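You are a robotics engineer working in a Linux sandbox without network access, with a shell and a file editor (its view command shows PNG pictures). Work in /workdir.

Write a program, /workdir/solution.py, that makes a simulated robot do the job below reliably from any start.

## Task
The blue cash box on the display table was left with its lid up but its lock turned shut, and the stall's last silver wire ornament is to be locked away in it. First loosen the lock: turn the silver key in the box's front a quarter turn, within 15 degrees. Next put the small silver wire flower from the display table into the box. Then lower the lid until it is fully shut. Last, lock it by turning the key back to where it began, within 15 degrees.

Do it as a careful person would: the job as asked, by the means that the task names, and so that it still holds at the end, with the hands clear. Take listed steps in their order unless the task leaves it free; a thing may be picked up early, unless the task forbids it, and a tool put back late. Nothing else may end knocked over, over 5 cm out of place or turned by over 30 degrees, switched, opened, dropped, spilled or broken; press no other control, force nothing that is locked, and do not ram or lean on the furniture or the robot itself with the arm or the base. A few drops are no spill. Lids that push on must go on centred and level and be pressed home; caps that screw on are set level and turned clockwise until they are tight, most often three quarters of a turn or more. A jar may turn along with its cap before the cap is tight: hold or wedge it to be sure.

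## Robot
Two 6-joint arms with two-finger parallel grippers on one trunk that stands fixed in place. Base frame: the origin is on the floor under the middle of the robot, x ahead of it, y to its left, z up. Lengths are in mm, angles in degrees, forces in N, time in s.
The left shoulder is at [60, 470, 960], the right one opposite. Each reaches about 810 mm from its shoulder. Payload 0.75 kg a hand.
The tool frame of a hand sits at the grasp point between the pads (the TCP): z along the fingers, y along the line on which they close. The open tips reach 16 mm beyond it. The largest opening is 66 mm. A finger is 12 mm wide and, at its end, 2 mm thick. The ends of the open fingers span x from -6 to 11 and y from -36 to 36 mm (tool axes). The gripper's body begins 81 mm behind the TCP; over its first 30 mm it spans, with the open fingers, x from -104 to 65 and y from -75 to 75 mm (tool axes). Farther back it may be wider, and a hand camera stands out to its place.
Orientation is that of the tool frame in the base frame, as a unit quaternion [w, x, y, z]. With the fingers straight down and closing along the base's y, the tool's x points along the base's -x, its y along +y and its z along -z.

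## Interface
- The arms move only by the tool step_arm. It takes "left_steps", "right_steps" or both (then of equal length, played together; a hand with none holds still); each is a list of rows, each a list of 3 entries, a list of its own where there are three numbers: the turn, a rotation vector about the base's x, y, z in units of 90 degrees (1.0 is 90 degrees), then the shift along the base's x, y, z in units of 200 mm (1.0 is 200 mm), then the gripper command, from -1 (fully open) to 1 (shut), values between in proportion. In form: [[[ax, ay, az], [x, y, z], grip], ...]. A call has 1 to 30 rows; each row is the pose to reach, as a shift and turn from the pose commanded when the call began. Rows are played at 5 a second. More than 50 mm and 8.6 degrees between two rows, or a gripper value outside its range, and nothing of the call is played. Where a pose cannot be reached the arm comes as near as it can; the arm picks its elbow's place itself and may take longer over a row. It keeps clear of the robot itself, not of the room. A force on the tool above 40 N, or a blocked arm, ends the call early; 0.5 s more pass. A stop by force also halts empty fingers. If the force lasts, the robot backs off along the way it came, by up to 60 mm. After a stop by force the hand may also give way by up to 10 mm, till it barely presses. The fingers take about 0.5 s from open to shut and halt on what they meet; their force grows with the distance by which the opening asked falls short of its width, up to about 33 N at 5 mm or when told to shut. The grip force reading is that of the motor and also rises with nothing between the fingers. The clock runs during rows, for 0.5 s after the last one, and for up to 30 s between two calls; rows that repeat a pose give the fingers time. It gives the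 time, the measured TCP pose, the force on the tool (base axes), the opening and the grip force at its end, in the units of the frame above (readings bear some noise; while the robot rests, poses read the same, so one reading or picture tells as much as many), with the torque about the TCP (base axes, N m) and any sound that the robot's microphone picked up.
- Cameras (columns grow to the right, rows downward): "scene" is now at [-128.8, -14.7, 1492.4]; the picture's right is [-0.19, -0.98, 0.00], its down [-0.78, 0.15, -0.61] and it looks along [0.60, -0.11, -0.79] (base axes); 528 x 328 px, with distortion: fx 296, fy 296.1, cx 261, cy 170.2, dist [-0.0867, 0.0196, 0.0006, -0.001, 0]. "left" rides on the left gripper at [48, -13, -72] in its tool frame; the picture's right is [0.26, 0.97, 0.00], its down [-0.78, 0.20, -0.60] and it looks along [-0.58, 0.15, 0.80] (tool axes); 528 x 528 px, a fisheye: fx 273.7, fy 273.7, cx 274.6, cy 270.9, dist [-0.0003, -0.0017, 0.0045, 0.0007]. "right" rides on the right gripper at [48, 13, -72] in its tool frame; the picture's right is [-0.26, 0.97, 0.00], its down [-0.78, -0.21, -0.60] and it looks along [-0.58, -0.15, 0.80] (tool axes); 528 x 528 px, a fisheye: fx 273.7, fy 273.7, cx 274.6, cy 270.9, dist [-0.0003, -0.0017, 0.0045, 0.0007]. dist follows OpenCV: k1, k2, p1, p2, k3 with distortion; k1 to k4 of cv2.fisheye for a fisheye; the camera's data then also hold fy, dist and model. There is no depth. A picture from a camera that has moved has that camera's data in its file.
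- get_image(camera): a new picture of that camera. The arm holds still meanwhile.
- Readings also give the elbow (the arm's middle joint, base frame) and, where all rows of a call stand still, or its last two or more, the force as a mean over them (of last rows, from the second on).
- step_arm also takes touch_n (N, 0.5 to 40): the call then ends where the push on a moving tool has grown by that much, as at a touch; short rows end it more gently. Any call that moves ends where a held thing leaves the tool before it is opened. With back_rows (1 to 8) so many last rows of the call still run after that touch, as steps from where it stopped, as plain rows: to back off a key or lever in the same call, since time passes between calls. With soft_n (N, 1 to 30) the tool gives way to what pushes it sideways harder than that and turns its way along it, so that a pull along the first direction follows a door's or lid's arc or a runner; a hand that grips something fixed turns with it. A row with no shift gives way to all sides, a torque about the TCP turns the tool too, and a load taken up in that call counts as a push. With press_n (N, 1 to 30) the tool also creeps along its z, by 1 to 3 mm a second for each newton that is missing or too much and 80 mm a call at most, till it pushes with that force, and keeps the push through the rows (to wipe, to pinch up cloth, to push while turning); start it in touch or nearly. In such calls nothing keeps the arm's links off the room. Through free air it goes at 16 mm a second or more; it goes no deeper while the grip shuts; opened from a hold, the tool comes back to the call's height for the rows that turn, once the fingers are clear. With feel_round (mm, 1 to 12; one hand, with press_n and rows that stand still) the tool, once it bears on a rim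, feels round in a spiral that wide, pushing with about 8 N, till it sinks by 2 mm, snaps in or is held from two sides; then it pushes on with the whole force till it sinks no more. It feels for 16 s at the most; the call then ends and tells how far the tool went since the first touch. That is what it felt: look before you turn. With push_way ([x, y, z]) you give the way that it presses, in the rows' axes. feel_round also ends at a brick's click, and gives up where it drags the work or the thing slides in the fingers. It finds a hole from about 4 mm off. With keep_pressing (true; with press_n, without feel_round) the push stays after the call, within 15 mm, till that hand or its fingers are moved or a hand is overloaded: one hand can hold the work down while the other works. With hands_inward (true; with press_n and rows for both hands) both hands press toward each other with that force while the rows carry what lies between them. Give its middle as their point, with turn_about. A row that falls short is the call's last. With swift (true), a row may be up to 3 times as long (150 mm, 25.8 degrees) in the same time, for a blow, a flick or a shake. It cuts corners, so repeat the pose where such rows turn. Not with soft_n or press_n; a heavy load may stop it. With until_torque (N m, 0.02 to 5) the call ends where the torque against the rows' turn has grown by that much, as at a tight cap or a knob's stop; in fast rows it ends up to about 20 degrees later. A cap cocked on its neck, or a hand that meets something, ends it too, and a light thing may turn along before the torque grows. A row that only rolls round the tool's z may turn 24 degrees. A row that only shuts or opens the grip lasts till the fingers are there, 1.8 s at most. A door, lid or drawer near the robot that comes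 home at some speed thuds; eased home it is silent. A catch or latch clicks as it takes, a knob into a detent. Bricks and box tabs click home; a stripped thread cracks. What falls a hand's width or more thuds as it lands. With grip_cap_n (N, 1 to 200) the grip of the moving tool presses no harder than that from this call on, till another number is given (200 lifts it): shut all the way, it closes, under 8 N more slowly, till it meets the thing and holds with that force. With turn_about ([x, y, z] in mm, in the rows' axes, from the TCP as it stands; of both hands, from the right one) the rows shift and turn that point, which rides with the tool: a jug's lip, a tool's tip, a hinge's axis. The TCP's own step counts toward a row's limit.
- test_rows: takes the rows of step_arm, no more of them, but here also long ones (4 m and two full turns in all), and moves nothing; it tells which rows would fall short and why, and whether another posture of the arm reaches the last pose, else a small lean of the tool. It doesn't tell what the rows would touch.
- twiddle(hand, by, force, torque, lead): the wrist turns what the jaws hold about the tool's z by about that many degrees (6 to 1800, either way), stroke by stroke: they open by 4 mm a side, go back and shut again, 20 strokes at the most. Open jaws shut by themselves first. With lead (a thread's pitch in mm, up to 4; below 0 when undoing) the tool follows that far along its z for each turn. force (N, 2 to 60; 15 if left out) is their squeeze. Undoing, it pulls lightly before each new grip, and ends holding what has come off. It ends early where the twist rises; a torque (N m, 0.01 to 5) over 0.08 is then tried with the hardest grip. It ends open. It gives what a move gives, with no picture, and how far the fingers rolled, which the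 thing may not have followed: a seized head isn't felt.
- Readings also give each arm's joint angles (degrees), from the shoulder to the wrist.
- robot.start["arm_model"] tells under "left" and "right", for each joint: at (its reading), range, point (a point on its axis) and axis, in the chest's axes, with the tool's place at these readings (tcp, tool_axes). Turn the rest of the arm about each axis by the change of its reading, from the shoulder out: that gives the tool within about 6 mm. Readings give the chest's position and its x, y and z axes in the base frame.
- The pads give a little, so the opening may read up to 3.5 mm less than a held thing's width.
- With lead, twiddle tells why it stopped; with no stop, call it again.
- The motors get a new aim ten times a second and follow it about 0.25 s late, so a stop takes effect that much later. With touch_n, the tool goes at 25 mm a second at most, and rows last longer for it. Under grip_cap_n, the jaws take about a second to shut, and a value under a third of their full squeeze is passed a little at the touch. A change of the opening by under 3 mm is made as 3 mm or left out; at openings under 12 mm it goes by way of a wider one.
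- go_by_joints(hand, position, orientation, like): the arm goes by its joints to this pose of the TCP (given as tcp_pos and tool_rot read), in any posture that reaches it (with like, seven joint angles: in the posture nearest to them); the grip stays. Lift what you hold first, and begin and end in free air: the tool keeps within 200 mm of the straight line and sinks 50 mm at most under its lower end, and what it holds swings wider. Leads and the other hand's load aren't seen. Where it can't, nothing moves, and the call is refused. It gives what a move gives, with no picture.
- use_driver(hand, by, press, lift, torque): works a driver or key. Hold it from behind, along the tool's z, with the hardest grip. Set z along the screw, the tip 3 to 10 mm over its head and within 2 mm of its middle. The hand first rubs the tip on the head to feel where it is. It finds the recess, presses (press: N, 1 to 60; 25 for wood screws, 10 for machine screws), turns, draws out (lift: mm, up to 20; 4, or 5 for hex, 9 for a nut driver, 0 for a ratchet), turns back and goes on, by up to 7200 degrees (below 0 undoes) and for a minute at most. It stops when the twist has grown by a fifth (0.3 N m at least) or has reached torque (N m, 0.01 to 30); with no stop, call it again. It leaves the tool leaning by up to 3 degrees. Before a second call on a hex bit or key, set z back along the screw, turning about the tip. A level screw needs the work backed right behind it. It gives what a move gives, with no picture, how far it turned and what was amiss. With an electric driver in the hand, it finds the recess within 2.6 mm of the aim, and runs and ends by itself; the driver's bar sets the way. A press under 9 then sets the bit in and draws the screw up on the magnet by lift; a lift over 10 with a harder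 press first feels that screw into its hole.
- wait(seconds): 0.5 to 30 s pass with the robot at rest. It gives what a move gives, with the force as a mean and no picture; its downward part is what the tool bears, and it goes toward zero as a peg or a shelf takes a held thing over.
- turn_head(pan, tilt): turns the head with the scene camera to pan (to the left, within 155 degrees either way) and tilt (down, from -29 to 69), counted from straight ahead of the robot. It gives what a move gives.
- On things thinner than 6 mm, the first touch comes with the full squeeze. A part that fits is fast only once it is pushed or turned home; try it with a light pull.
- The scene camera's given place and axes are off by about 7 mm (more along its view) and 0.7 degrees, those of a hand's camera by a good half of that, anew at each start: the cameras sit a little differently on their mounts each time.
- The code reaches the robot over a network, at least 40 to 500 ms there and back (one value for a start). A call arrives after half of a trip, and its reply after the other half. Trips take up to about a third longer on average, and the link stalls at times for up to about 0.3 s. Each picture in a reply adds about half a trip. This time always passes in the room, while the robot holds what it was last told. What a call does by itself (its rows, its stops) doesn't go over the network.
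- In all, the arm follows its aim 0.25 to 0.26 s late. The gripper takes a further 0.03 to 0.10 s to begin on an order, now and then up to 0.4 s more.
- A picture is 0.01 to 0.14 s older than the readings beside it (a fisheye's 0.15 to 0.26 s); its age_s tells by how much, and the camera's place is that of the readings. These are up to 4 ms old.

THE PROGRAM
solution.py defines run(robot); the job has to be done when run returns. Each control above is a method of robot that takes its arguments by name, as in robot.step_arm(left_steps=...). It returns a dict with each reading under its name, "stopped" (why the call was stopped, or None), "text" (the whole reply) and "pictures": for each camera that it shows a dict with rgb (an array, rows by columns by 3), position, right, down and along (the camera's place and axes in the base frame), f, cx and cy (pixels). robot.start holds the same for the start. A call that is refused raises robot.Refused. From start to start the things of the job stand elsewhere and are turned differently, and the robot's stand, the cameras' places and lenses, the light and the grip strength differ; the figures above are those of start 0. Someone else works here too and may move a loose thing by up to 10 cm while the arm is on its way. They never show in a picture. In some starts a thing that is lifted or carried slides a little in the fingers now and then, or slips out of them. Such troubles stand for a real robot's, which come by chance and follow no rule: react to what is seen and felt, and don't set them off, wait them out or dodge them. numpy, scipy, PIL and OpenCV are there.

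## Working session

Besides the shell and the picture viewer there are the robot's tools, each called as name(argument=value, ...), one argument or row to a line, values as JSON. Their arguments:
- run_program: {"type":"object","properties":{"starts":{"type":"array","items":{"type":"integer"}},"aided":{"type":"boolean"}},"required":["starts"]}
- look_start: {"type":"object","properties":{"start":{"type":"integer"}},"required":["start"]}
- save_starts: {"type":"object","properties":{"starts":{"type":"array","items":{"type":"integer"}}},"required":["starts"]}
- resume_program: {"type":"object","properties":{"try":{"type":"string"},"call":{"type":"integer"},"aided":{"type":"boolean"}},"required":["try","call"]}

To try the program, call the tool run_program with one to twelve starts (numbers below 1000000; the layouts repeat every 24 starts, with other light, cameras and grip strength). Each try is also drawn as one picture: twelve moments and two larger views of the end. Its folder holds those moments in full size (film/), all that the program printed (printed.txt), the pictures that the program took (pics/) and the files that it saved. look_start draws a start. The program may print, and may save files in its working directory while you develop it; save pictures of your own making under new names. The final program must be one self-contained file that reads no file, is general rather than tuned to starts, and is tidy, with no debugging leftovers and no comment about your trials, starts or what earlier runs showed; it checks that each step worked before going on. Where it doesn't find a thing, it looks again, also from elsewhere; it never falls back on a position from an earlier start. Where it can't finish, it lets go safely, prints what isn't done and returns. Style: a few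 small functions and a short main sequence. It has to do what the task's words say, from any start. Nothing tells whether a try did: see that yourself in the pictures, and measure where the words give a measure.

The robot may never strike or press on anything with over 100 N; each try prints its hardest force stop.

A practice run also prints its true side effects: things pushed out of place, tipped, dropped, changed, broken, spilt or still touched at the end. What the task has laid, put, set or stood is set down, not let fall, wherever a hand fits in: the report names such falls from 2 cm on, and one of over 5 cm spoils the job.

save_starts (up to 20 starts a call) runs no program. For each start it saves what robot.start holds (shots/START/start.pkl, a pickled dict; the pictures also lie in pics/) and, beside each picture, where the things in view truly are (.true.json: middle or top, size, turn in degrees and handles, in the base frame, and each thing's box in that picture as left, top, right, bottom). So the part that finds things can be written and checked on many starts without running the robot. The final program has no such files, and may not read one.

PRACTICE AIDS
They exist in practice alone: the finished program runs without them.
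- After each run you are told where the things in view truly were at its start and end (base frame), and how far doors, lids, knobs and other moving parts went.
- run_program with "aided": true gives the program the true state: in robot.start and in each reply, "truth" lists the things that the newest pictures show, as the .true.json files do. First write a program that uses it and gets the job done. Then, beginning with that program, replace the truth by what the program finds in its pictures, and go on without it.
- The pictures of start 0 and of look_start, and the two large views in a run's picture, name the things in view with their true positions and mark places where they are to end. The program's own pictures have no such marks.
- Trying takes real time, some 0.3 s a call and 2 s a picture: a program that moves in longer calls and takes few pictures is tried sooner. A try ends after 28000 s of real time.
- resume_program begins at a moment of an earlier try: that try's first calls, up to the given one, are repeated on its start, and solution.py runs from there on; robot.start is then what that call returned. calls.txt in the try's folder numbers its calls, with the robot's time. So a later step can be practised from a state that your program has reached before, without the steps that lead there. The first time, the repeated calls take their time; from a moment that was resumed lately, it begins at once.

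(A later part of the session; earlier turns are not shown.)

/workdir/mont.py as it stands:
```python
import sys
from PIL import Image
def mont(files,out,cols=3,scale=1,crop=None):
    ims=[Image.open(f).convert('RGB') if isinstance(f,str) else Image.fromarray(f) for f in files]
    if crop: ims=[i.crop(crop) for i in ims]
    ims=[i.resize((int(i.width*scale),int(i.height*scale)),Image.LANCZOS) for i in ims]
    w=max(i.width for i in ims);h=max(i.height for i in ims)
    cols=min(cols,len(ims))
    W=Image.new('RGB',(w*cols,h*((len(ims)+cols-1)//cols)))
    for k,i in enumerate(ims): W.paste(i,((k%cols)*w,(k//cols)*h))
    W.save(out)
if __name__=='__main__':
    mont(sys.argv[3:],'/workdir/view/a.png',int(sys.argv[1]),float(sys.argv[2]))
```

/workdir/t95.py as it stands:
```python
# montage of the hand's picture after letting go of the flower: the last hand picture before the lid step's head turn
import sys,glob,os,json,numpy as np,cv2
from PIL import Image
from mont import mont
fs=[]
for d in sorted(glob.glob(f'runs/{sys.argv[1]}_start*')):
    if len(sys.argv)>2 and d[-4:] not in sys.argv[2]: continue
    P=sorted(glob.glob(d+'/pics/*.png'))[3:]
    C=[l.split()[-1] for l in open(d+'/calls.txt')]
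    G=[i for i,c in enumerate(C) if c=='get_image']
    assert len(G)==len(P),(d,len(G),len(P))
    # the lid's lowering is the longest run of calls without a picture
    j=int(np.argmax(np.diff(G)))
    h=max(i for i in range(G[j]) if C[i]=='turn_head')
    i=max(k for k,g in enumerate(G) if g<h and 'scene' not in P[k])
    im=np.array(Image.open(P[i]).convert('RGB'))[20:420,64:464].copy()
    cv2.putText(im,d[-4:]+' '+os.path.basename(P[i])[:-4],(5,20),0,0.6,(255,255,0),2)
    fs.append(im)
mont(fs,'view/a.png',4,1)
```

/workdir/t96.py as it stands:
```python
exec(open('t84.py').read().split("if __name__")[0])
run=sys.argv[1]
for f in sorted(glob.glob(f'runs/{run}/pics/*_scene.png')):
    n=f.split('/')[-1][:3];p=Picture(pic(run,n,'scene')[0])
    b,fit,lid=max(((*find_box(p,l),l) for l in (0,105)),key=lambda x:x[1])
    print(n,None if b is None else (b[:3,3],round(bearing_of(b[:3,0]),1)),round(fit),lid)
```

run_program(
  starts=[1056,1057,1058,1059,1060,1061,1062,1063,1064,1065,1066,1079],
)

```text
start 1056: the program ran to its end; ended at 157 s after 111 calls; force stops 0; side effects: none; picture: runs/050_start1056/film.png
truly, at the start (base frame, mm): cash box key middle [514.0, 16.0, 774.0], turned to 0.0 degrees (shut 0.0, open 90.0); wire flower middle [524.0, -147.0, 762.0], turned 106.0 degrees; cash box middle [591.0, 58.0, 768.0], turned -60.0 degrees; cash box lid middle [703.0, 123.0, 874.0], turned to 105.0 degrees (shut 0.0, open 105.0); potted pink roses middle [538.0, -300.0, 814.0], turned -90.0 degrees
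truly, at the end (base frame, mm): wire flower middle [621.0, -15.0, 764.0], turned -145.0 degrees; cash box middle [593.0, 58.0, 768.0], turned -59.0 degrees; cash box lid middle [590.0, 56.0, 816.0], turned to -0.0 degrees (shut 0.0, open 105.0); potted pink roses middle [538.0, -300.0, 814.0], turned -90.0 degrees; potted scarlet roses middle [585.0, 359.0, 813.0], turned -90.0 degrees; contact card bundle middle [561.0, -439.0, 773.0], turned -104.0 degrees; black loop flower middle [563.0, -563.0, 836.0], turned -89.0 degrees; picture sign middle [614.0, -452.0, 826.0], turned -104.0 degrees; business card stand middle [561.0, -439.0, 760.0], turned -104.0 degrees
truly, parts that move: cash box key turns from 0 (shut) to 90 (open) degrees: 0 at the start, 0 to 90 on the way, 0.3 at the end; cash box lid turns from 0 (shut) to 105 (open) degrees: 105 at the start, -0 to 105 on the way, -0 at the end; card spinner carousel turns from 0 (shut) to 360 (open) degrees: 0 at the start, 0 to 0 on the way, 0 at the end

start 1057: the program ran to its end; ended at 182 s after 120 calls; force stops 0; side effects: none; picture: runs/050_start1057/film.png
truly, at the start (base frame, mm): cash box key middle [481.0, 111.0, 774.0], turned to 0.0 degrees (shut 0.0, open 90.0); wire flower middle [526.0, -170.0, 762.0], turned 5.0 degrees; cash box middle [569.0, 124.0, 768.0], turned -80.0 degrees; cash box lid middle [696.0, 145.0, 874.0], turned to 105.0 degrees (shut 0.0, open 105.0); potted scarlet roses middle [585.0, 409.0, 813.0], turned -90.0 degrees; potted pink roses middle [538.0, -250.0, 814.0], turned -90.0 degrees; green flower card middle [775.0, 289.0, 1019.0], turned -90.0 degrees
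truly, at the end (base frame, mm): wire flower middle [608.0, -17.0, 764.0], turned 33.0 degrees; cash box middle [605.0, 48.0, 768.0], turned -68.0 degrees; cash box lid middle [602.0, 47.0, 816.0], turned to -0.0 degrees (shut 0.0, open 105.0); potted pink roses middle [538.0, -250.0, 814.0], turned -90.0 degrees; black loop flower middle [563.0, -513.0, 836.0], turned -89.0 degrees; contact card bundle middle [561.0, -389.0, 773.0], turned -104.0 degrees; picture sign middle [614.0, -402.0, 826.0], turned -104.0 degrees; business card stand middle [561.0, -389.0, 760.0], turned -104.0 degrees; potted scarlet roses middle [585.0, 409.0, 813.0], turned -90.0 degrees
truly, parts that move: cash box key turns from 0 (shut) to 90 (open) degrees: 0 at the start, 0 to 90 on the way, 1.2 at the end; cash box lid turns from 0 (shut) to 105 (open) degrees: 105 at the start, -0 to 105 on the way, -0 at the end; card spinner carousel turns from 0 (shut) to 360 (open) degrees: 0 at the start, 0 to 0 on the way, 0 at the end
Unlocking the box: the box has been moved

start 1058: the program ran to its end; ended at 224 s after 119 calls; force stops 0; side effects: none; picture: runs/050_start1058/film.png
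truly, at the start (base frame, mm): cash box key middle [502.0, 67.0, 774.0], turned to 0.0 degrees (shut 0.0, open 90.0); wire flower middle [587.0, -133.0, 762.0], turned 22.0 degrees; cash box middle [586.0, 95.0, 768.0], turned -70.0 degrees; cash box lid middle [707.0, 139.0, 874.0], turned to 105.0 degrees (shut 0.0, open 105.0); potted pink roses middle [538.0, -250.0, 814.0], turned -90.0 degrees
truly, at the end (base frame, mm): cash box key middle [501.0, 63.0, 774.0], turned to 0.0 degrees (shut 0.0, open 90.0); cash box middle [584.0, 93.0, 768.0], turned -69.0 degrees; cash box lid middle [581.0, 92.0, 816.0], turned to -0.0 degrees (shut 0.0, open 105.0); potted pink roses middle [538.0, -250.0, 814.0], turned -90.0 degrees; black loop flower middle [564.0, -513.0, 836.0], turned -89.0 degrees; contact card bundle middle [562.0, -389.0, 773.0], turned -104.0 degrees; picture sign middle [614.0, -402.0, 826.0], turned -104.0 degrees; potted scarlet roses middle [585.0, 409.0, 813.0], turned -90.0 degrees; business card stand middle [562.0, -389.0, 760.0], turned -104.0 degrees
truly, parts that move: cash box key turns from 0 (shut) to 90 (open) degrees: 0 at the start, 0 to 90 on the way, 0 at the end; cash box lid turns from 0 (shut) to 105 (open) degrees: 105 at the start, -0 to 105 on the way, -0 at the end; card spinner carousel turns from 0 (shut) to 360 (open) degrees: 0 at the start, 0 to 0 on the way, 0 at the end
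Putting the flower in: the flower is not where it was

start 1059: the program ran to its end; ended at 207 s after 152 calls; force stops 0; side effects: none; picture: runs/050_start1059/film.png
truly, at the start (base frame, mm): cash box key middle [500.0, 27.0, 774.0], turned to 0.0 degrees (shut 0.0, open 90.0); wire flower middle [533.0, -164.0, 762.0], turned 12.0 degrees; cash box middle [582.0, 60.0, 768.0], turned -66.0 degrees; cash box lid middle [700.0, 112.0, 874.0], turned to 105.0 degrees (shut 0.0, open 105.0)
truly, at the end (base frame, mm): wire flower middle [634.0, -67.0, 764.0], turned 27.0 degrees; cash box middle [628.0, 15.0, 768.0], turned -59.0 degrees; cash box lid middle [625.0, 13.0, 816.0], turned to -0.0 degrees (shut 0.0, open 105.0); potted pink roses middle [538.0, -350.0, 814.0], turned -90.0 degrees; potted scarlet roses middle [585.0, 309.0, 813.0], turned -90.0 degrees; contact card bundle middle [561.0, -489.0, 773.0], turned -104.0 degrees; picture sign middle [614.0, -502.0, 826.0], turned -104.0 degrees; black loop flower middle [563.0, -613.0, 836.0], turned -89.0 degrees
truly, parts that move: cash box key turns from 0 (shut) to 90 (open) degrees: 0 at the start, 0 to 90 on the way, 0 at the end; cash box lid turns from 0 (shut) to 105 (open) degrees: 105 at the start, -0 to 105 on the way, -0 at the end; card spinner carousel turns from 0 (shut) to 360 (open) degrees: 0 at the start, 0 to 0 on the way, 0 at the end
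Unlocking the box: the box has been moved
Unlocking the box: the key has not turned all the way

start 1060: the program ran to its end; ended at 163 s after 109 calls; force stops 0; side effects: none; picture: runs/050_start1060/film.png
truly, at the start (base frame, mm): cash box key middle [494.0, 61.0, 774.0], turned to 0.0 degrees (shut 0.0, open 90.0); wire flower middle [554.0, -190.0, 762.0], turned -104.0 degrees; cash box middle [582.0, 74.0, 768.0], turned -80.0 degrees; cash box lid middle [709.0, 97.0, 874.0], turned to 105.0 degrees (shut 0.0, open 105.0)
truly, at the end (base frame, mm): cash box key middle [496.0, 58.0, 774.0], turned to 0.0 degrees (shut 0.0, open 90.0); cash box middle [584.0, 73.0, 768.0], turned -79.0 degrees; cash box lid middle [580.0, 72.0, 816.0], turned to -0.0 degrees (shut 0.0, open 105.0); potted pink roses middle [538.0, -300.0, 814.0], turned -90.0 degrees; potted scarlet roses middle [585.0, 359.0, 813.0], turned -90.0 degrees; black loop flower middle [563.0, -563.0, 836.0], turned -89.0 degrees; contact card bundle middle [561.0, -439.0, 773.0], turned -104.0 degrees; picture sign middle [614.0, -452.0, 826.0], turned -104.0 degrees; business card stand middle [561.0, -439.0, 760.0], turned -104.0 degrees
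truly, parts that move: cash box key turns from 0 (shut) to 90 (open) degrees: 0 at the start, 0 to 89.9 on the way, 0 at the end; cash box lid turns from 0 (shut) to 105 (open) degrees: 105 at the start, -0 to 105 on the way, -0 at the end; card spinner carousel turns from 0 (shut) to 360 (open) degrees: 0 at the start, 0 to 0 on the way, 0 at the end

start 1061: the program ran to its end; ended at 221 s after 132 calls; force stops 0; side effects: none; picture: runs/050_start1061/film.png
truly, at the start (base frame, mm): cash box key middle [502.0, 117.0, 774.0], turned to 0.0 degrees (shut 0.0, open 90.0); wire flower middle [620.0, -60.0, 762.0], turned 110.0 degrees; cash box middle [586.0, 145.0, 768.0], turned -70.0 degrees; cash box lid middle [707.0, 189.0, 874.0], turned to 105.0 degrees (shut 0.0, open 105.0); potted pink roses middle [538.0, -200.0, 814.0], turned -90.0 degrees
truly, at the end (base frame, mm): cash box key middle [502.0, 111.0, 774.0], turned to 0.0 degrees (shut 0.0, open 90.0); cash box middle [585.0, 142.0, 768.0], turned -68.0 degrees; cash box lid middle [582.0, 141.0, 816.0], turned to -0.0 degrees (shut 0.0, open 105.0); black loop flower middle [564.0, -463.0, 836.0], turned -89.0 degrees; potted pink roses middle [538.0, -200.0, 814.0], turned -86.0 degrees; contact card bundle middle [562.0, -339.0, 773.0], turned -104.0 degrees; picture sign middle [614.0, -352.0, 826.0], turned -104.0 degrees; business card stand middle [562.0, -339.0, 760.0], turned -104.0 degrees; potted scarlet roses middle [585.0, 459.0, 813.0], turned -90.0 degrees
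truly, parts that move: cash box key turns from 0 (shut) to 90 (open) degrees: 0 at the start, 0 to 90 on the way, 0 at the end; cash box lid turns from 0 (shut) to 105 (open) degrees: 105 at the start, -0 to 105 on the way, -0 at the end; card spinner carousel turns from 0 (shut) to 360 (open) degrees: 0 at the start, 0 to 0 on the way, 0 at the end
Putting the flower in: the flower is not in the box yet

start 1062: the program ran to its end; ended at 185 s after 105 calls; force stops 0; side effects: none; picture: runs/050_start1062/film.png
truly, at the start (base frame, mm): cash box key middle [491.0, 66.0, 774.0], turned to 0.0 degrees (shut 0.0, open 90.0); wire flower middle [594.0, -158.0, 762.0], turned 78.0 degrees; cash box middle [578.0, 87.0, 768.0], turned -75.0 degrees; cash box lid middle [702.0, 121.0, 874.0], turned to 105.0 degrees (shut 0.0, open 105.0)
truly, at the end (base frame, mm): cash box key middle [491.0, 61.0, 774.0], turned to 0.0 degrees (shut 0.0, open 90.0); cash box middle [577.0, 85.0, 768.0], turned -73.0 degrees; cash box lid middle [573.0, 84.0, 816.0], turned to -0.0 degrees (shut 0.0, open 105.0); potted pink roses middle [538.0, -250.0, 814.0], turned -90.0 degrees; black loop flower middle [563.0, -513.0, 836.0], turned -89.0 degrees; contact card bundle middle [561.0, -389.0, 773.0], turned -104.0 degrees; picture sign middle [614.0, -402.0, 826.0], turned -104.0 degrees; potted scarlet roses middle [585.0, 409.0, 813.0], turned -90.0 degrees; business card stand middle [561.0, -389.0, 760.0], turned -104.0 degrees
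truly, parts that move: cash box key turns from 0 (shut) to 90 (open) degrees: 0 at the start, 0 to 90 on the way, 0 at the end; cash box lid turns from 0 (shut) to 105 (open) degrees: 105 at the start, -0 to 105 on the way, -0 at the end; card spinner carousel turns from 0 (shut) to 360 (open) degrees: 0 at the start, 0 to 0 on the way, 0 at the end

start 1063: the program ran to its end; ended at 166 s after 104 calls; force stops 0; side effects: none; picture: runs/050_start1063/film.png
truly, at the start (base frame, mm): cash box key middle [502.0, 67.0, 774.0], turned to 0.0 degrees (shut 0.0, open 90.0); wire flower middle [588.0, -95.0, 762.0], turned 151.0 degrees; cash box middle [586.0, 95.0, 768.0], turned -70.0 degrees; cash box lid middle [707.0, 139.0, 874.0], turned to 105.0 degrees (shut 0.0, open 105.0); potted scarlet roses middle [585.0, 409.0, 813.0], turned -90.0 degrees; potted pink roses middle [538.0, -250.0, 814.0], turned -90.0 degrees; green flower card middle [775.0, 289.0, 1019.0], turned -90.0 degrees; pink flower card middle [799.0, 231.0, 1107.0], turned -90.0 degrees
truly, at the end (base frame, mm): cash box key middle [501.0, 63.0, 774.0], turned to 0.0 degrees (shut 0.0, open 90.0); cash box middle [585.0, 93.0, 768.0], turned -69.0 degrees; cash box lid middle [582.0, 91.0, 816.0], turned to -0.0 degrees (shut 0.0, open 105.0); potted pink roses middle [538.0, -250.0, 814.0], turned -90.0 degrees; black loop flower middle [564.0, -513.0, 836.0], turned -89.0 degrees; contact card bundle middle [562.0, -389.0, 773.0], turned -104.0 degrees; picture sign middle [614.0, -402.0, 826.0], turned -104.0 degrees; potted scarlet roses middle [585.0, 409.0, 813.0], turned -90.0 degrees; business card stand middle [562.0, -389.0, 760.0],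 turned -104.0 degrees
truly, parts that move: cash box key turns from 0 (shut) to 90 (open) degrees: 0 at the start, 0 to 90 on the way, 0 at the end; cash box lid turns from 0 (shut) to 105 (open) degrees: 105 at the start, -0 to 105 on the way, -0 at the end; card spinner carousel turns from 0 (shut) to 360 (open) degrees: 0 at the start, 0 to 0 on the way, 0 at the end

start 1064: the program ran to its end; ended at 168 s after 121 calls; force stops 0; side effects: none; picture: runs/050_start1064/film.png
truly, at the start (base frame, mm): cash box key middle [502.0, 67.0, 774.0], turned to 0.0 degrees (shut 0.0, open 90.0); wire flower middle [569.0, -119.0, 762.0], turned 74.0 degrees; cash box middle [586.0, 95.0, 768.0], turned -70.0 degrees; cash box lid middle [707.0, 139.0, 874.0], turned to 105.0 degrees (shut 0.0, open 105.0); potted pink roses middle [538.0, -250.0, 814.0], turned -90.0 degrees
truly, at the end (base frame, mm): cash box key middle [502.0, 62.0, 774.0], turned to 0.0 degrees (shut 0.0, open 90.0); cash box middle [586.0, 91.0, 768.0], turned -69.0 degrees; cash box lid middle [583.0, 90.0, 816.0], turned to -0.0 degrees (shut 0.0, open 105.0); potted pink roses middle [538.0, -250.0, 814.0], turned -90.0 degrees; black loop flower middle [563.0, -513.0, 836.0], turned -89.0 degrees; contact card bundle middle [561.0, -389.0, 773.0], turned -104.0 degrees; picture sign middle [614.0, -402.0, 826.0], turned -104.0 degrees; potted scarlet roses middle [585.0, 409.0, 813.0], turned -90.0 degrees; business card stand middle [561.0, -389.0, 760.0], turned -104.0 degrees
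truly, parts that move: cash box key turns from 0 (shut) to 90 (open) degrees: 0 at the start, 0 to 89.9 on the way, 0 at the end; cash box lid turns from 0 (shut) to 105 (open) degrees: 105 at the start, -0 to 105 on the way, -0 at the end; card spinner carousel turns from 0 (shut) to 360 (open) degrees: 0 at the start, 0 to 0 on the way, 0 at the end
Putting the flower in: the flower is not where it was

start 1065: the program ran to its end; ended at 176 s after 120 calls; force stops 0; side effects: none; picture: runs/050_start1065/film.png
truly, at the start (base frame, mm): cash box key middle [508.0, 77.0, 774.0], turned to 0.0 degrees (shut 0.0, open 90.0); wire flower middle [559.0, -94.0, 762.0], turned 92.0 degrees; cash box middle [593.0, 103.0, 768.0], turned -72.0 degrees; cash box lid middle [715.0, 144.0, 874.0], turned to 105.0 degrees (shut 0.0, open 105.0); potted pink roses middle [538.0, -250.0, 814.0], turned -90.0 degrees
truly, at the end (base frame, mm): cash box key middle [519.0, 143.0, 774.0], turned to 0.1 degrees (shut 0.0, open 90.0); cash box middle [606.0, 159.0, 768.0], turned -78.0 degrees; cash box lid middle [603.0, 159.0, 816.0], turned to -0.0 degrees (shut 0.0, open 105.0); potted pink roses middle [538.0, -250.0, 814.0], turned -90.0 degrees; black loop flower middle [563.0, -513.0, 836.0], turned -89.0 degrees; contact card bundle middle [561.0, -389.0, 773.0], turned -104.0 degrees; picture sign middle [614.0, -402.0, 826.0], turned -104.0 degrees; potted scarlet roses middle [585.0, 409.0, 813.0], turned -90.0 degrees; business card stand middle [561.0, -389.0, 760.0], turned -104.0 degrees
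truly, parts that move: cash box key turns from 0 (shut) to 90 (open) degrees: 0 at the start, 0 to 90 on the way, 0.1 at the end; cash box lid turns from 0 (shut) to 105 (open) degrees: 105 at the start, -0 to 105 on the way, -0 at the end; card spinner carousel turns from 0 (shut) to 360 (open) degrees: 0 at the start, -3.2 to 0 on the way, -3.2 at the end
Unlocking the box: the box has been moved

start 1066: the program ran to its end; ended at 183 s after 127 calls; force stops 0; side effects: none; picture: runs/050_start1066/film.png
truly, at the start (base frame, mm): cash box key middle [502.0, 67.0, 774.0], turned to 0.0 degrees (shut 0.0, open 90.0); wire flower middle [524.0, -152.0, 762.0], turned -94.0 degrees; cash box middle [586.0, 95.0, 768.0], turned -70.0 degrees; cash box lid middle [707.0, 139.0, 874.0], turned to 105.0 degrees (shut 0.0, open 105.0); potted pink roses middle [538.0, -250.0, 814.0], turned -90.0 degrees
truly, at the end (base frame, mm): cash box key middle [501.0, 63.0, 774.0], turned to 0.0 degrees (shut 0.0, open 90.0); cash box middle [585.0, 93.0, 768.0], turned -69.0 degrees; cash box lid middle [581.0, 92.0, 816.0], turned to -0.0 degrees (shut 0.0, open 105.0); potted pink roses middle [539.0, -249.0, 814.0], turned -99.0 degrees; black loop flower middle [563.0, -513.0, 836.0], turned -89.0 degrees; contact card bundle middle [561.0, -389.0, 773.0], turned -104.0 degrees; picture sign middle [614.0, -402.0, 826.0], turned -104.0 degrees; potted scarlet roses middle [585.0, 409.0, 813.0], turned -90.0 degrees; business card stand middle [561.0, -389.0, 760.0], turned -104.0 degrees
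truly, parts that move: cash box key turns from 0 (shut) to 90 (open) degrees: 0 at the start, 0 to 89.9 on the way, 0 at the end; cash box lid turns from 0 (shut) to 105 (open) degrees: 105 at the start, -0 to 105 on the way, -0 at the end; card spinner carousel turns from 0 (shut) to 360 (open) degrees: 0 at the start, 0 to 0 on the way, 0 at the end
Putting the flower in: the flower is not where it was

start 1079: the program ran to its end; ended at 170 s after 110 calls; force stops 1, the hardest at 40 N; side effects: none; picture: runs/050_start1079/film.png
truly, at the start (base frame, mm): cash box key middle [566.0, 51.0, 774.0], turned to 0.0 degrees (shut 0.0, open 90.0); wire flower middle [609.0, -102.0, 762.0], turned -111.0 degrees; cash box middle [641.0, 97.0, 768.0], turned -57.0 degrees; cash box lid middle [749.0, 168.0, 874.0], turned to 105.0 degrees (shut 0.0, open 105.0)
truly, at the end (base frame, mm): cash box key middle [566.0, 41.0, 774.0], turned to 0.0 degrees (shut 0.0, open 90.0); cash box middle [640.0, 91.0, 768.0], turned -54.0 degrees; cash box lid middle [637.0, 89.0, 816.0], turned to -0.0 degrees (shut 0.0, open 105.0); potted pink roses middle [588.0, -250.0, 814.0], turned -90.0 degrees; black loop flower middle [613.0, -513.0, 836.0], turned -89.0 degrees; contact card bundle middle [611.0, -389.0, 773.0], turned -104.0 degrees; picture sign middle [664.0, -402.0, 826.0], turned -104.0 degrees
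truly, parts that move: cash box key turns from 0 (shut) to 90 (open) degrees: 0 at the start, 0 to 89.7 on the way, 0 at the end; cash box lid turns from 0 (shut) to 105 (open) degrees: 105 at the start, -0 to 105 on the way, -0 at the end; card spinner carousel turns from 0 (shut) to 360 (open) degrees: 0 at the start, 0 to 0 on the way, 0 at the end
```

```bash
cd /workdir && python t95.py 050; python t96.py 050_start1059; ls runs/050_start1059/pics/*.png | xargs -n1 basename | tr '\n' ' '; sed -n 14,60p runs/050_start1059/calls.txt | tr '\n' ';'
```

```text
000 (array([592.8,  64.1, 740. ]), np.float64(23.4)) 183 105
005 (array([594.4,  63.7, 740. ]), np.float64(23.2)) 190 105
008 (array([779.2, 132.5, 740. ]), np.float64(16.9)) 109 0
012 (array([631.3,   8.9, 740. ]), np.float64(32.6)) 175 105
018 (array([629.8,   8.7, 740. ]), np.float64(32.7)) 168 105
052 (array([634.4,  16.5, 740. ]), np.float64(31.7)) 187 105
085 (array([637.2,  18.7, 740. ]), np.float64(31.5)) 190 105
086 (array([637.2,  18.7, 740. ]), np.float64(31.6)) 192 105
121 (array([637.3,  18.8, 740. ]), np.float64(31.5)) 198 105
125 (array([636.8,  19. , 740. ]), np.float64(31.4)) 153 105
153 (array([636.4,  17.5, 740. ]), np.float64(31.6)) 168 0
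155 (array([636.4,  17.5, 740. ]), np.float64(31.6)) 168 0
000_left.png 000_right.png 000_scene.png 005_scene.png 007_left.png 008_scene.png 011_left.png 012_scene.png 018_scene.png 020_right.png 024_right.png 026_right.png 029_right.png 046_right.png 052_scene.png 054_right.png 058_right.png 061_right.png 065_right.png 078_right.png 085_scene.png 086_scene.png 088_right.png 091_right.png 094_right.png 096_right.png 100_right.png 106_right.png 110_right.png 116_right.png 121_scene.png 124_left.png 125_scene.png 129_left.png 133_left.png 153_scene.png 155_scene.png 157_right.png 160_right.png 162_right.png 166_right.png 175_right.png 14 18.4 s step_arm;15 19.4 s turn_head;16 19.5 s get_image;17 23.1 s go_by_joints;18 23.1 s get_image;19 24.5 s step_arm;20 25.6 s step_arm;21 25.7 s get_image;22 26.9 s step_arm;23 27.0 s get_image;24 28.2 s step_arm;25 29.2 s step_arm;26 29.2 s get_image;27 30.1 s step_arm;28 31.3 s step_arm;29 33.9 s step_arm;30 39.0 s step_arm;31 40.4 s step_arm;32 41.9 s step_arm;33 43.4 s step_arm;34 44.4 s step_arm;35 45.9 s step_arm;36 47.4 s step_arm;37 48.6 s step_arm;38 49.9 s step_arm;39 49.9 s get_image;40 52.0 s step_arm;41 54.1 s go_by_joints;42 56.1 s step_arm;43 57.2 s turn_head;44 57.3 s get_image;45 61.0 s go_by_joints;46 61.0 s get_image;47 62.4 s step_arm;48 63.5 s step_arm;49 63.6 s get_image;50 64.5 s step_arm;51 65.5 s step_arm;52 65.5 s get_image;53 66.5 s step_arm;54 67.5 s step_arm;55 67.5 s get_image;56 68.8 s step_arm;57 71.6 s step_arm;58 73.2 s step_arm;59 74.7 s step_arm;60 75.6 s step_arm;
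```

View /workdir/view/a.png

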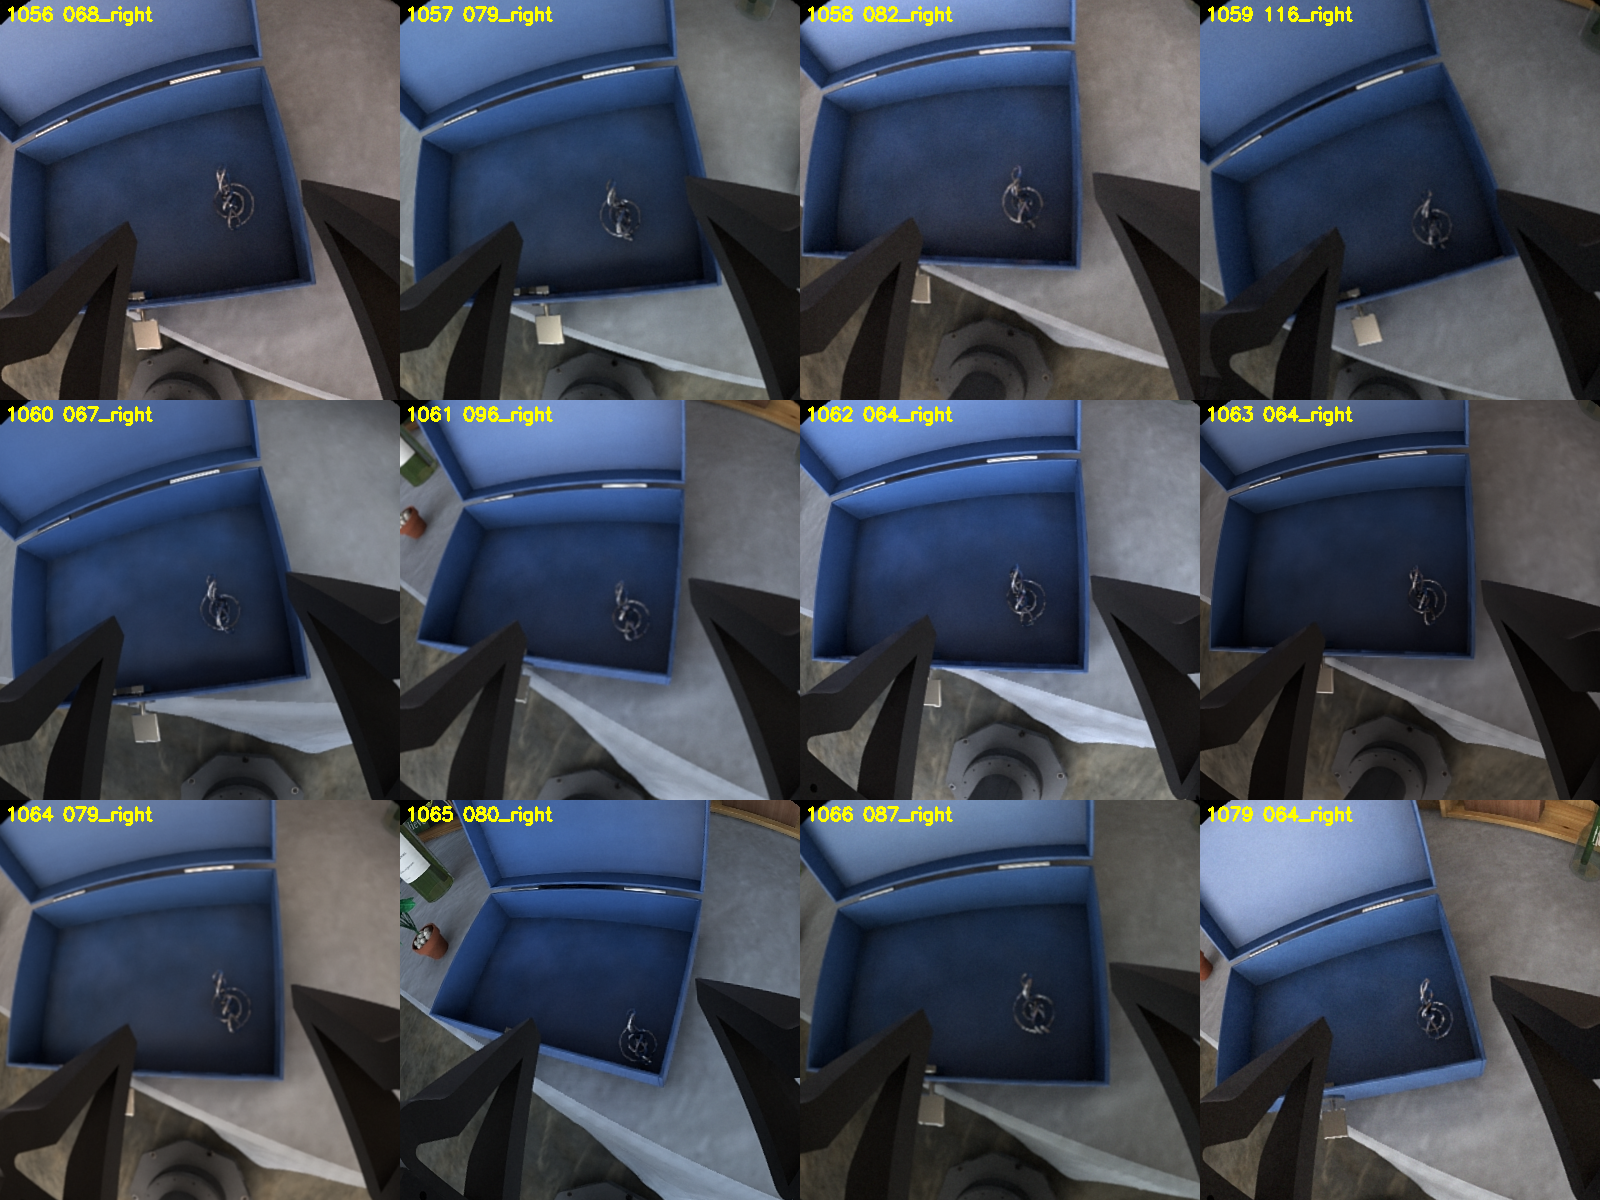

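run_program(
  starts=[1067,1068,1069,1070,1071,1072,1073,1074,1075,1076,1077,1078],
)

```text
start 1067: the program ran to its end; ended at 158 s after 108 calls; force stops 0; side effects: none; picture: runs/051_start1067/film.png
truly, at the start (base frame, mm): cash box key middle [502.0, 67.0, 774.0], turned to 0.0 degrees (shut 0.0, open 90.0); wire flower middle [527.0, -146.0, 762.0], turned -79.0 degrees; cash box middle [586.0, 95.0, 768.0], turned -70.0 degrees; cash box lid middle [707.0, 139.0, 874.0], turned to 105.0 degrees (shut 0.0, open 105.0); potted pink roses middle [538.0, -250.0, 814.0], turned -90.0 degrees
truly, at the end (base frame, mm): cash box key middle [504.0, 63.0, 774.0], turned to 0.0 degrees (shut 0.0, open 90.0); cash box middle [587.0, 93.0, 768.0], turned -69.0 degrees; cash box lid middle [584.0, 92.0, 816.0], turned to -0.0 degrees (shut 0.0, open 105.0); potted pink roses middle [538.0, -250.0, 814.0], turned -90.0 degrees; black loop flower middle [563.0, -513.0, 836.0], turned -89.0 degrees; contact card bundle middle [561.0, -389.0, 773.0], turned -104.0 degrees; picture sign middle [614.0, -402.0, 826.0], turned -104.0 degrees; business card stand middle [561.0, -389.0, 760.0], turned -104.0 degrees; potted scarlet roses middle [585.0, 409.0, 813.0], turned -90.0 degrees
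truly, parts that move: cash box key turns from 0 (shut) to 90 (open) degrees: 0 at the start, 0 to 90 on the way, 0 at the end; cash box lid turns from 0 (shut) to 105 (open) degrees: 105 at the start, -0 to 105 on the way, -0 at the end; card spinner carousel turns from 0 (shut) to 360 (open) degrees: 0 at the start, 0 to 0 on the way, 0 at the end

start 1068: the program ran to its end; ended at 160 s after 110 calls; force stops 0; side effects: none; picture: runs/051_start1068/film.png
truly, at the start (base frame, mm): cash box key middle [518.0, 63.0, 774.0], turned to 0.0 degrees (shut 0.0, open 90.0); wire flower middle [527.0, -147.0, 762.0], turned 132.0 degrees; cash box middle [593.0, 110.0, 768.0], turned -56.0 degrees; cash box lid middle [700.0, 182.0, 874.0], turned to 105.0 degrees (shut 0.0, open 105.0); potted scarlet roses middle [585.0, 409.0, 813.0], turned -90.0 degrees; green flower card middle [775.0, 289.0, 1019.0], turned -90.0 degrees; pink flower card middle [799.0, 231.0, 1107.0], turned -90.0 degrees; potted pink roses middle [538.0, -250.0, 814.0], turned -90.0 degrees; purple flower card middle [775.0, 289.0, 1220.0], turned -90.0 degrees
truly, at the end (base frame, mm): cash box key middle [518.0, 60.0, 774.0], turned to 0.0 degrees (shut 0.0, open 90.0); cash box middle [593.0, 108.0, 768.0], turned -56.0 degrees; cash box lid middle [590.0, 106.0, 816.0], turned to -0.0 degrees (shut 0.0, open 105.0); potted pink roses middle [538.0, -250.0, 814.0], turned -90.0 degrees; black loop flower middle [563.0, -513.0, 836.0], turned -89.0 degrees; contact card bundle middle [561.0, -389.0, 773.0], turned -104.0 degrees; picture sign middle [614.0, -402.0, 826.0], turned -104.0 degrees; potted scarlet roses middle [585.0, 409.0, 813.0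], turned -90.0 degrees; business card stand middle [561.0, -389.0, 760.0], turned -104.0 degrees
truly, parts that move: cash box key turns from 0 (shut) to 90 (open) degrees: 0 at the start, 0 to 90 on the way, 0 at the end; cash box lid turns from 0 (shut) to 105 (open) degrees: 105 at the start, -0 to 105 on the way, -0 at the end; card spinner carousel turns from 0 (shut) to 360 (open) degrees: 0 at the start, 0 to 0 on the way, 0 at the end

start 1069: the program ran to its end; ended at 198 s after 133 calls; force stops 0; side effects: none; picture: runs/051_start1069/film.png
truly, at the start (base frame, mm): cash box key middle [502.0, 117.0, 774.0], turned to 0.0 degrees (shut 0.0, open 90.0); wire flower middle [557.0, -111.0, 762.0], turned 89.0 degrees; cash box middle [586.0, 145.0, 768.0], turned -70.0 degrees; cash box lid middle [707.0, 189.0, 874.0], turned to 105.0 degrees (shut 0.0, open 105.0); potted pink roses middle [538.0, -200.0, 814.0], turned -90.0 degrees; potted scarlet roses middle [585.0, 459.0, 813.0], turned -90.0 degrees; green flower card middle [775.0, 339.0, 1019.0], turned -90.0 degrees; pink flower card middle [799.0, 281.0, 1107.0], turned -90.0 degrees; purple flower card middle [775.0, 339.0, 1220.0], turned -90.0 degrees
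truly, at the end (base frame, mm): cash box key middle [502.0, 112.0, 774.0], turned to 0.0 degrees (shut 0.0, open 90.0); cash box middle [585.0, 143.0, 768.0], turned -69.0 degrees; cash box lid middle [582.0, 141.0, 816.0], turned to -0.0 degrees (shut 0.0, open 105.0); black loop flower middle [563.0, -463.0, 836.0], turned -89.0 degrees; potted pink roses middle [538.0, -200.0, 814.0], turned -90.0 degrees; contact card bundle middle [561.0, -339.0, 773.0], turned -104.0 degrees; picture sign middle [614.0, -352.0, 826.0], turned -104.0 degrees; business card stand middle [561.0, -339.0, 760.0], turned -104.0 degrees; potted scarlet roses middle [585.0, 459.0, 813.0], turned -90.0 degrees
truly, parts that move: cash box key turns from 0 (shut) to 90 (open) degrees: 0 at the start, 0 to 90 on the way, 0 at the end; cash box lid turns from 0 (shut) to 105 (open) degrees: 105 at the start, -0 to 105 on the way, -0 at the end; card spinner carousel turns from 0 (shut) to 360 (open) degrees: 0 at the start, 0 to 0 on the way, 0 at the end
Putting the flower in: the flower is not in the box yet

start 1070: the program ran to its end; ended at 179 s after 107 calls; force stops 0; side effects: none; picture: runs/051_start1070/film.png
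truly, at the start (base frame, mm): wire flower middle [564.0, -121.0, 762.0], turned 132.0 degrees; cash box middle [586.0, 95.0, 768.0], turned -70.0 degrees; cash box lid middle [707.0, 139.0, 874.0], turned to 105.0 degrees (shut 0.0, open 105.0); potted pink roses middle [538.0, -250.0, 814.0], turned -90.0 degrees
truly, at the end (base frame, mm): cash box key middle [501.0, 60.0, 774.0], turned to 0.0 degrees (shut 0.0, open 90.0); cash box middle [584.0, 92.0, 768.0], turned -68.0 degrees; cash box lid middle [581.0, 90.0, 816.0], turned to -0.0 degrees (shut 0.0, open 105.0); potted pink roses middle [538.0, -250.0, 814.0], turned -90.0 degrees; black loop flower middle [563.0, -513.0, 836.0], turned -89.0 degrees; contact card bundle middle [561.0, -389.0, 773.0], turned -104.0 degrees; picture sign middle [614.0, -402.0, 826.0], turned -104.0 degrees; potted scarlet roses middle [585.0, 409.0, 813.0], turned -90.0 degrees; business card stand middle [561.0, -389.0, 760.0], turned -104.0 degrees
truly, parts that move: cash box lid turns from 0 (shut) to 105 (open) degrees: 105 at the start, -0 to 105 on the way, -0 at the end; cash box key turns from 0 (shut) to 90 (open) degrees: 0 at the start, 0 to 90 on the way, 0 at the end; card spinner carousel turns from 0 (shut) to 360 (open) degrees: 0 at the start, 0 to 0 on the way, 0 at the end

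start 1071: the program ran to its end; ended at 155 s after 104 calls; force stops 0; side effects: none; picture: runs/051_start1071/film.png
truly, at the start (base frame, mm): cash box key middle [502.0, 67.0, 774.0], turned to 0.0 degrees (shut 0.0, open 90.0); wire flower middle [542.0, -121.0, 762.0], turned 11.0 degrees; cash box middle [586.0, 95.0, 768.0], turned -70.0 degrees; cash box lid middle [707.0, 139.0, 874.0], turned to 105.0 degrees (shut 0.0, open 105.0); potted pink roses middle [538.0, -250.0, 814.0], turned -90.0 degrees
truly, at the end (base frame, mm): cash box key middle [501.0, 64.0, 774.0], turned to 0.0 degrees (shut 0.0, open 90.0); cash box middle [584.0, 94.0, 768.0], turned -69.0 degrees; cash box lid middle [581.0, 92.0, 816.0], turned to -0.0 degrees (shut 0.0, open 105.0); potted pink roses middle [538.0, -250.0, 814.0], turned -90.0 degrees; black loop flower middle [564.0, -513.0, 836.0], turned -89.0 degrees; contact card bundle middle [562.0, -389.0, 773.0], turned -104.0 degrees; potted scarlet roses middle [585.0, 409.0, 813.0], turned -90.0 degrees; picture sign middle [614.0, -402.0, 826.0], turned -104.0 degrees; business card stand middle [562.0, -389.0, 760.0], turned -104.0 degrees
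truly, parts that move: cash box key turns from 0 (shut) to 90 (open) degrees: 0 at the start, 0 to 89.8 on the way, 0 at the end; cash box lid turns from 0 (shut) to 105 (open) degrees: 105 at the start, -0 to 105 on the way, -0 at the end; card spinner carousel turns from 0 (shut) to 360 (open) degrees: 0 at the start, 0 to 0 on the way, 0 at the end

start 1072: the program ran to its end; ended at 153 s after 106 calls; force stops 0; side effects: none; picture: runs/051_start1072/film.png
truly, at the start (base frame, mm): cash box key middle [481.0, 130.0, 774.0], turned to 0.0 degrees (shut 0.0, open 90.0); wire flower middle [530.0, -74.0, 762.0], turned -66.0 degrees; cash box middle [568.0, 147.0, 768.0], turned -78.0 degrees; cash box lid middle [694.0, 174.0, 874.0], turned to 105.0 degrees (shut 0.0, open 105.0); potted pink roses middle [538.0, -250.0, 814.0], turned -90.0 degrees
truly, at the end (base frame, mm): cash box key middle [480.0, 130.0, 774.0], turned to 0.0 degrees (shut 0.0, open 90.0); cash box middle [568.0, 147.0, 768.0], turned -78.0 degrees; cash box lid middle [564.0, 146.0, 816.0], turned to -0.0 degrees (shut 0.0, open 105.0); potted pink roses middle [538.0, -250.0, 814.0], turned -90.0 degrees; black loop flower middle [563.0, -513.0, 836.0], turned -89.0 degrees; contact card bundle middle [561.0, -389.0, 773.0], turned -104.0 degrees; picture sign middle [614.0, -402.0, 826.0], turned -104.0 degrees; potted scarlet roses middle [585.0, 409.0, 813.0], turned -90.0 degrees
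truly, parts that move: cash box key turns from 0 (shut) to 90 (open) degrees: 0 at the start, 0 to 90 on the way, 0 at the end; cash box lid turns from 0 (shut) to 105 (open) degrees: 105 at the start, -0 to 105 on the way, -0 at the end; card spinner carousel turns from 0 (shut) to 360 (open) degrees: 0 at the start, 0 to 0 on the way, 0 at the end

start 1073: the program ran to its end; ended at 156 s after 108 calls; force stops 0; side effects: none; picture: runs/051_start1073/film.png
truly, at the start (base frame, mm): wire flower middle [528.0, -153.0, 762.0], turned 118.0 degrees; cash box middle [586.0, 95.0, 768.0], turned -70.0 degrees; cash box lid middle [707.0, 139.0, 874.0], turned to 105.0 degrees (shut 0.0, open 105.0); potted pink roses middle [538.0, -250.0, 814.0], turned -90.0 degrees
truly, at the end (base frame, mm): cash box key middle [504.0, 64.0, 774.0], turned to 0.0 degrees (shut 0.0, open 90.0); cash box middle [588.0, 94.0, 768.0], turned -69.0 degrees; cash box lid middle [584.0, 92.0, 816.0], turned to -0.0 degrees (shut 0.0, open 105.0); potted pink roses middle [538.0, -250.0, 814.0], turned -90.0 degrees; black loop flower middle [564.0, -513.0, 836.0], turned -89.0 degrees; contact card bundle middle [562.0, -389.0, 773.0], turned -104.0 degrees; picture sign middle [614.0, -402.0, 826.0], turned -104.0 degrees; potted scarlet roses middle [585.0, 409.0, 813.0], turned -90.0 degrees; business card stand middle [562.0, -389.0, 760.0], turned -104.0 degrees
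truly, parts that move: cash box lid turns from 0 (shut) to 105 (open) degrees: 105 at the start, -0 to 105 on the way, -0 at the end; cash box key turns from 0 (shut) to 90 (open) degrees: 0 at the start, 0 to 90 on the way, 0 at the end; card spinner carousel turns from 0 (shut) to 360 (open) degrees: 0 at the start, 0 to 0 on the way, 0 at the end

start 1074: the program ran to its end; ended at 149 s after 106 calls; force stops 0; side effects: none; picture: runs/051_start1074/film.png
truly, at the start (base frame, mm): wire flower middle [597.0, -115.0, 762.0], turned 16.0 degrees; cash box middle [586.0, 95.0, 768.0], turned -70.0 degrees; cash box lid middle [707.0, 139.0, 874.0], turned to 105.0 degrees (shut 0.0, open 105.0); potted pink roses middle [538.0, -250.0, 814.0], turned -90.0 degrees
truly, at the end (base frame, mm): cash box key middle [502.0, 64.0, 774.0], turned to 0.0 degrees (shut 0.0, open 90.0); cash box middle [586.0, 93.0, 768.0], turned -69.0 degrees; cash box lid middle [582.0, 92.0, 816.0], turned to -0.0 degrees (shut 0.0, open 105.0); potted pink roses middle [538.0, -250.0, 814.0], turned -90.0 degrees; black loop flower middle [563.0, -513.0, 836.0], turned -89.0 degrees; contact card bundle middle [561.0, -389.0, 773.0], turned -104.0 degrees; picture sign middle [614.0, -402.0, 826.0], turned -104.0 degrees; potted scarlet roses middle [585.0, 409.0, 813.0], turned -90.0 degrees; business card stand middle [561.0, -389.0, 760.0], turned -104.0 degrees
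truly, parts that move: cash box lid turns from 0 (shut) to 105 (open) degrees: 105 at the start, -0 to 105 on the way, -0 at the end; cash box key turns from 0 (shut) to 90 (open) degrees: 0 at the start, 0 to 90 on the way, 0 at the end; card spinner carousel turns from 0 (shut) to 360 (open) degrees: 0 at the start, 0 to 0 on the way, 0 at the end

start 1075: the program ran to its end; ended at 193 s after 134 calls; force stops 0; side effects: none; picture: runs/051_start1075/film.png
truly, at the start (base frame, mm): cash box key middle [500.0, 120.0, 774.0], turned to 0.0 degrees (shut 0.0, open 90.0); wire flower middle [569.0, -99.0, 762.0], turned 92.0 degrees; cash box middle [582.0, 155.0, 768.0], turned -66.0 degrees; cash box lid middle [699.0, 208.0, 874.0], turned to 105.0 degrees (shut 0.0, open 105.0); potted scarlet roses middle [585.0, 459.0, 813.0], turned -90.0 degrees; green flower card middle [775.0, 339.0, 1019.0], turned -90.0 degrees; pink flower card middle [799.0, 281.0, 1107.0], turned -90.0 degrees; purple flower card middle [775.0, 339.0, 1220.0], turned -90.0 degrees; potted pink roses middle [538.0, -200.0, 814.0], turned -90.0 degrees; big colourful bouquet middle [722.0, 598.0, 1005.0], turned -90.0 degrees
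truly, at the end (base frame, mm): cash box key middle [503.0, 118.0, 774.0], turned to 0.0 degrees (shut 0.0, open 90.0); cash box middle [584.0, 154.0, 768.0], turned -64.0 degrees; cash box lid middle [580.0, 152.0, 816.0], turned to -0.0 degrees (shut 0.0, open 105.0); black loop flower middle [563.0, -463.0, 836.0], turned -89.0 degrees; potted pink roses middle [538.0, -200.0, 814.0], turned -90.0 degrees; contact card bundle middle [561.0, -339.0, 773.0], turned -104.0 degrees; picture sign middle [614.0, -352.0, 826.0], turned -104.0 degrees; business card stand middle [561.0, -339.0, 760.0], turned -104.0 degrees; potted scarlet roses middle [585.0, 459.0, 813.0], turned -90.0 degrees; small clear bottle middle [584.0, -488.0, 789.0], turned -90.0 degrees
truly, parts that move: cash box key turns from 0 (shut) to 90 (open) degrees: 0 at the start, 0 to 90 on the way, 0 at the end; cash box lid turns from 0 (shut) to 105 (open) degrees: 105 at the start, 0 to 105 on the way, -0 at the end; card spinner carousel turns from 0 (shut) to 360 (open) degrees: 0 at the start, 0 to 0 on the way, 0 at the end
Putting the flower in: the flower is not in the box yet

start 1076: the program ran to its end; ended at 165 s after 105 calls; force stops 0; side effects: none; picture: runs/051_start1076/film.png
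truly, at the start (base frame, mm): cash box key middle [508.0, 86.0, 774.0], turned to 0.0 degrees (shut 0.0, open 90.0); wire flower middle [539.0, -134.0, 762.0], turned 61.0 degrees; cash box middle [586.0, 128.0, 768.0], turned -60.0 degrees; cash box lid middle [698.0, 192.0, 874.0], turned to 105.0 degrees (shut 0.0, open 105.0); potted pink roses middle [538.0, -250.0, 814.0], turned -90.0 degrees
truly, at the end (base frame, mm): cash box key middle [508.0, 83.0, 774.0], turned to 0.0 degrees (shut 0.0, open 90.0); cash box middle [585.0, 126.0, 768.0], turned -59.0 degrees; cash box lid middle [582.0, 124.0, 816.0], turned to -0.0 degrees (shut 0.0, open 105.0); potted pink roses middle [538.0, -250.0, 814.0], turned -90.0 degrees; black loop flower middle [563.0, -513.0, 836.0], turned -89.0 degrees; contact card bundle middle [561.0, -389.0, 773.0], turned -104.0 degrees; picture sign middle [614.0, -402.0, 826.0], turned -104.0 degrees; potted scarlet roses middle [585.0, 409.0, 813.0], turned -90.0 degrees; business card stand middle [561.0, -389.0, 760.0], turned -104.0 degrees
truly, parts that move: cash box key turns from 0 (shut) to 90 (open) degrees: 0 at the start, 0 to 90 on the way, 0 at the end; cash box lid turns from 0 (shut) to 105 (open) degrees: 105 at the start, -0 to 105 on the way, -0 at the end; card spinner carousel turns from 0 (shut) to 360 (open) degrees: 0 at the start, 0 to 0 on the way, 0 at the end

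start 1077: the program ran to its end; ended at 195 s after 108 calls; force stops 0; side effects: none; picture: runs/051_start1077/film.png
truly, at the start (base frame, mm): cash box key middle [487.0, 90.0, 774.0], turned to 0.0 degrees (shut 0.0, open 90.0); wire flower middle [552.0, -86.0, 762.0], turned -30.0 degrees; cash box middle [574.0, 109.0, 768.0], turned -76.0 degrees; cash box lid middle [699.0, 140.0, 874.0], turned to 105.0 degrees (shut 0.0, open 105.0); potted pink roses middle [538.0, -200.0, 814.0], turned -90.0 degrees
truly, at the end (base frame, mm): cash box key middle [488.0, 87.0, 774.0], turned to 0.0 degrees (shut 0.0, open 90.0); cash box middle [574.0, 108.0, 768.0], turned -75.0 degrees; cash box lid middle [571.0, 107.0, 816.0], turned to -0.0 degrees (shut 0.0, open 105.0); black loop flower middle [563.0, -463.0, 836.0], turned -89.0 degrees; potted pink roses middle [538.0, -200.0, 814.0], turned -90.0 degrees; contact card bundle middle [561.0, -339.0, 773.0], turned -104.0 degrees; picture sign middle [614.0, -352.0, 826.0], turned -104.0 degrees; business card stand middle [561.0, -339.0, 760.0], turned -104.0 degrees; potted scarlet roses middle [585.0, 459.0, 813.0], turned -90.0 degrees; small clear bottle middle [584.0, -488.0, 789.0], turned -90.0 degrees
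truly, parts that move: cash box key turns from 0 (shut) to 90 (open) degrees: 0 at the start, 0 to 89.9 on the way, 0 at the end; cash box lid turns from 0 (shut) to 105 (open) degrees: 105 at the start, -0 to 105 on the way, -0 at the end; card spinner carousel turns from 0 (shut) to 360 (open) degrees: 0 at the start, 0 to 0 on the way, 0 at the end

start 1078: the program ran to its end; ended at 213 s after 128 calls; force stops 0; side effects: none; picture: runs/051_start1078/film.png
truly, at the start (base frame, mm): wire flower middle [591.0, -64.0, 762.0], turned -64.0 degrees; cash box middle [586.0, 145.0, 768.0], turned -70.0 degrees; cash box lid middle [707.0, 189.0, 874.0], turned to 105.0 degrees (shut 0.0, open 105.0); potted pink roses middle [538.0, -200.0, 814.0], turned -90.0 degrees; potted scarlet roses middle [585.0, 459.0, 813.0], turned -90.0 degrees; green flower card middle [775.0, 339.0, 1019.0], turned -90.0 degrees
truly, at the end (base frame, mm): cash box key middle [502.0, 112.0, 774.0], turned to 0.0 degrees (shut 0.0, open 90.0); cash box middle [585.0, 142.0, 768.0], turned -69.0 degrees; cash box lid middle [582.0, 141.0, 816.0], turned to -0.0 degrees (shut 0.0, open 105.0); black loop flower middle [563.0, -463.0, 836.0], turned -89.0 degrees; potted pink roses middle [538.0, -200.0, 814.0], turned -90.0 degrees; contact card bundle middle [561.0, -339.0, 773.0], turned -104.0 degrees; picture sign middle [614.0, -352.0, 826.0], turned -104.0 degrees; business card stand middle [561.0, -339.0, 760.0], turned -104.0 degrees; potted scarlet roses middle [585.0, 459.0, 813.0], turned -90.0 degrees
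truly, parts that move: cash box lid turns from 0 (shut) to 105 (open) degrees: 105 at the start, -0 to 105 on the way, -0 at the end; cash box key turns from 0 (shut) to 90 (open) degrees: 0 at the start, 0 to 89.8 on the way, 0 at the end; card spinner carousel turns from 0 (shut) to 360 (open) degrees: 0 at the start, 0 to 0 on the way, 0 at the end
Putting the flower in: the flower is not in the box yet
```

```bash
cd /workdir && python t95.py 051
```

```text
(no output)
```

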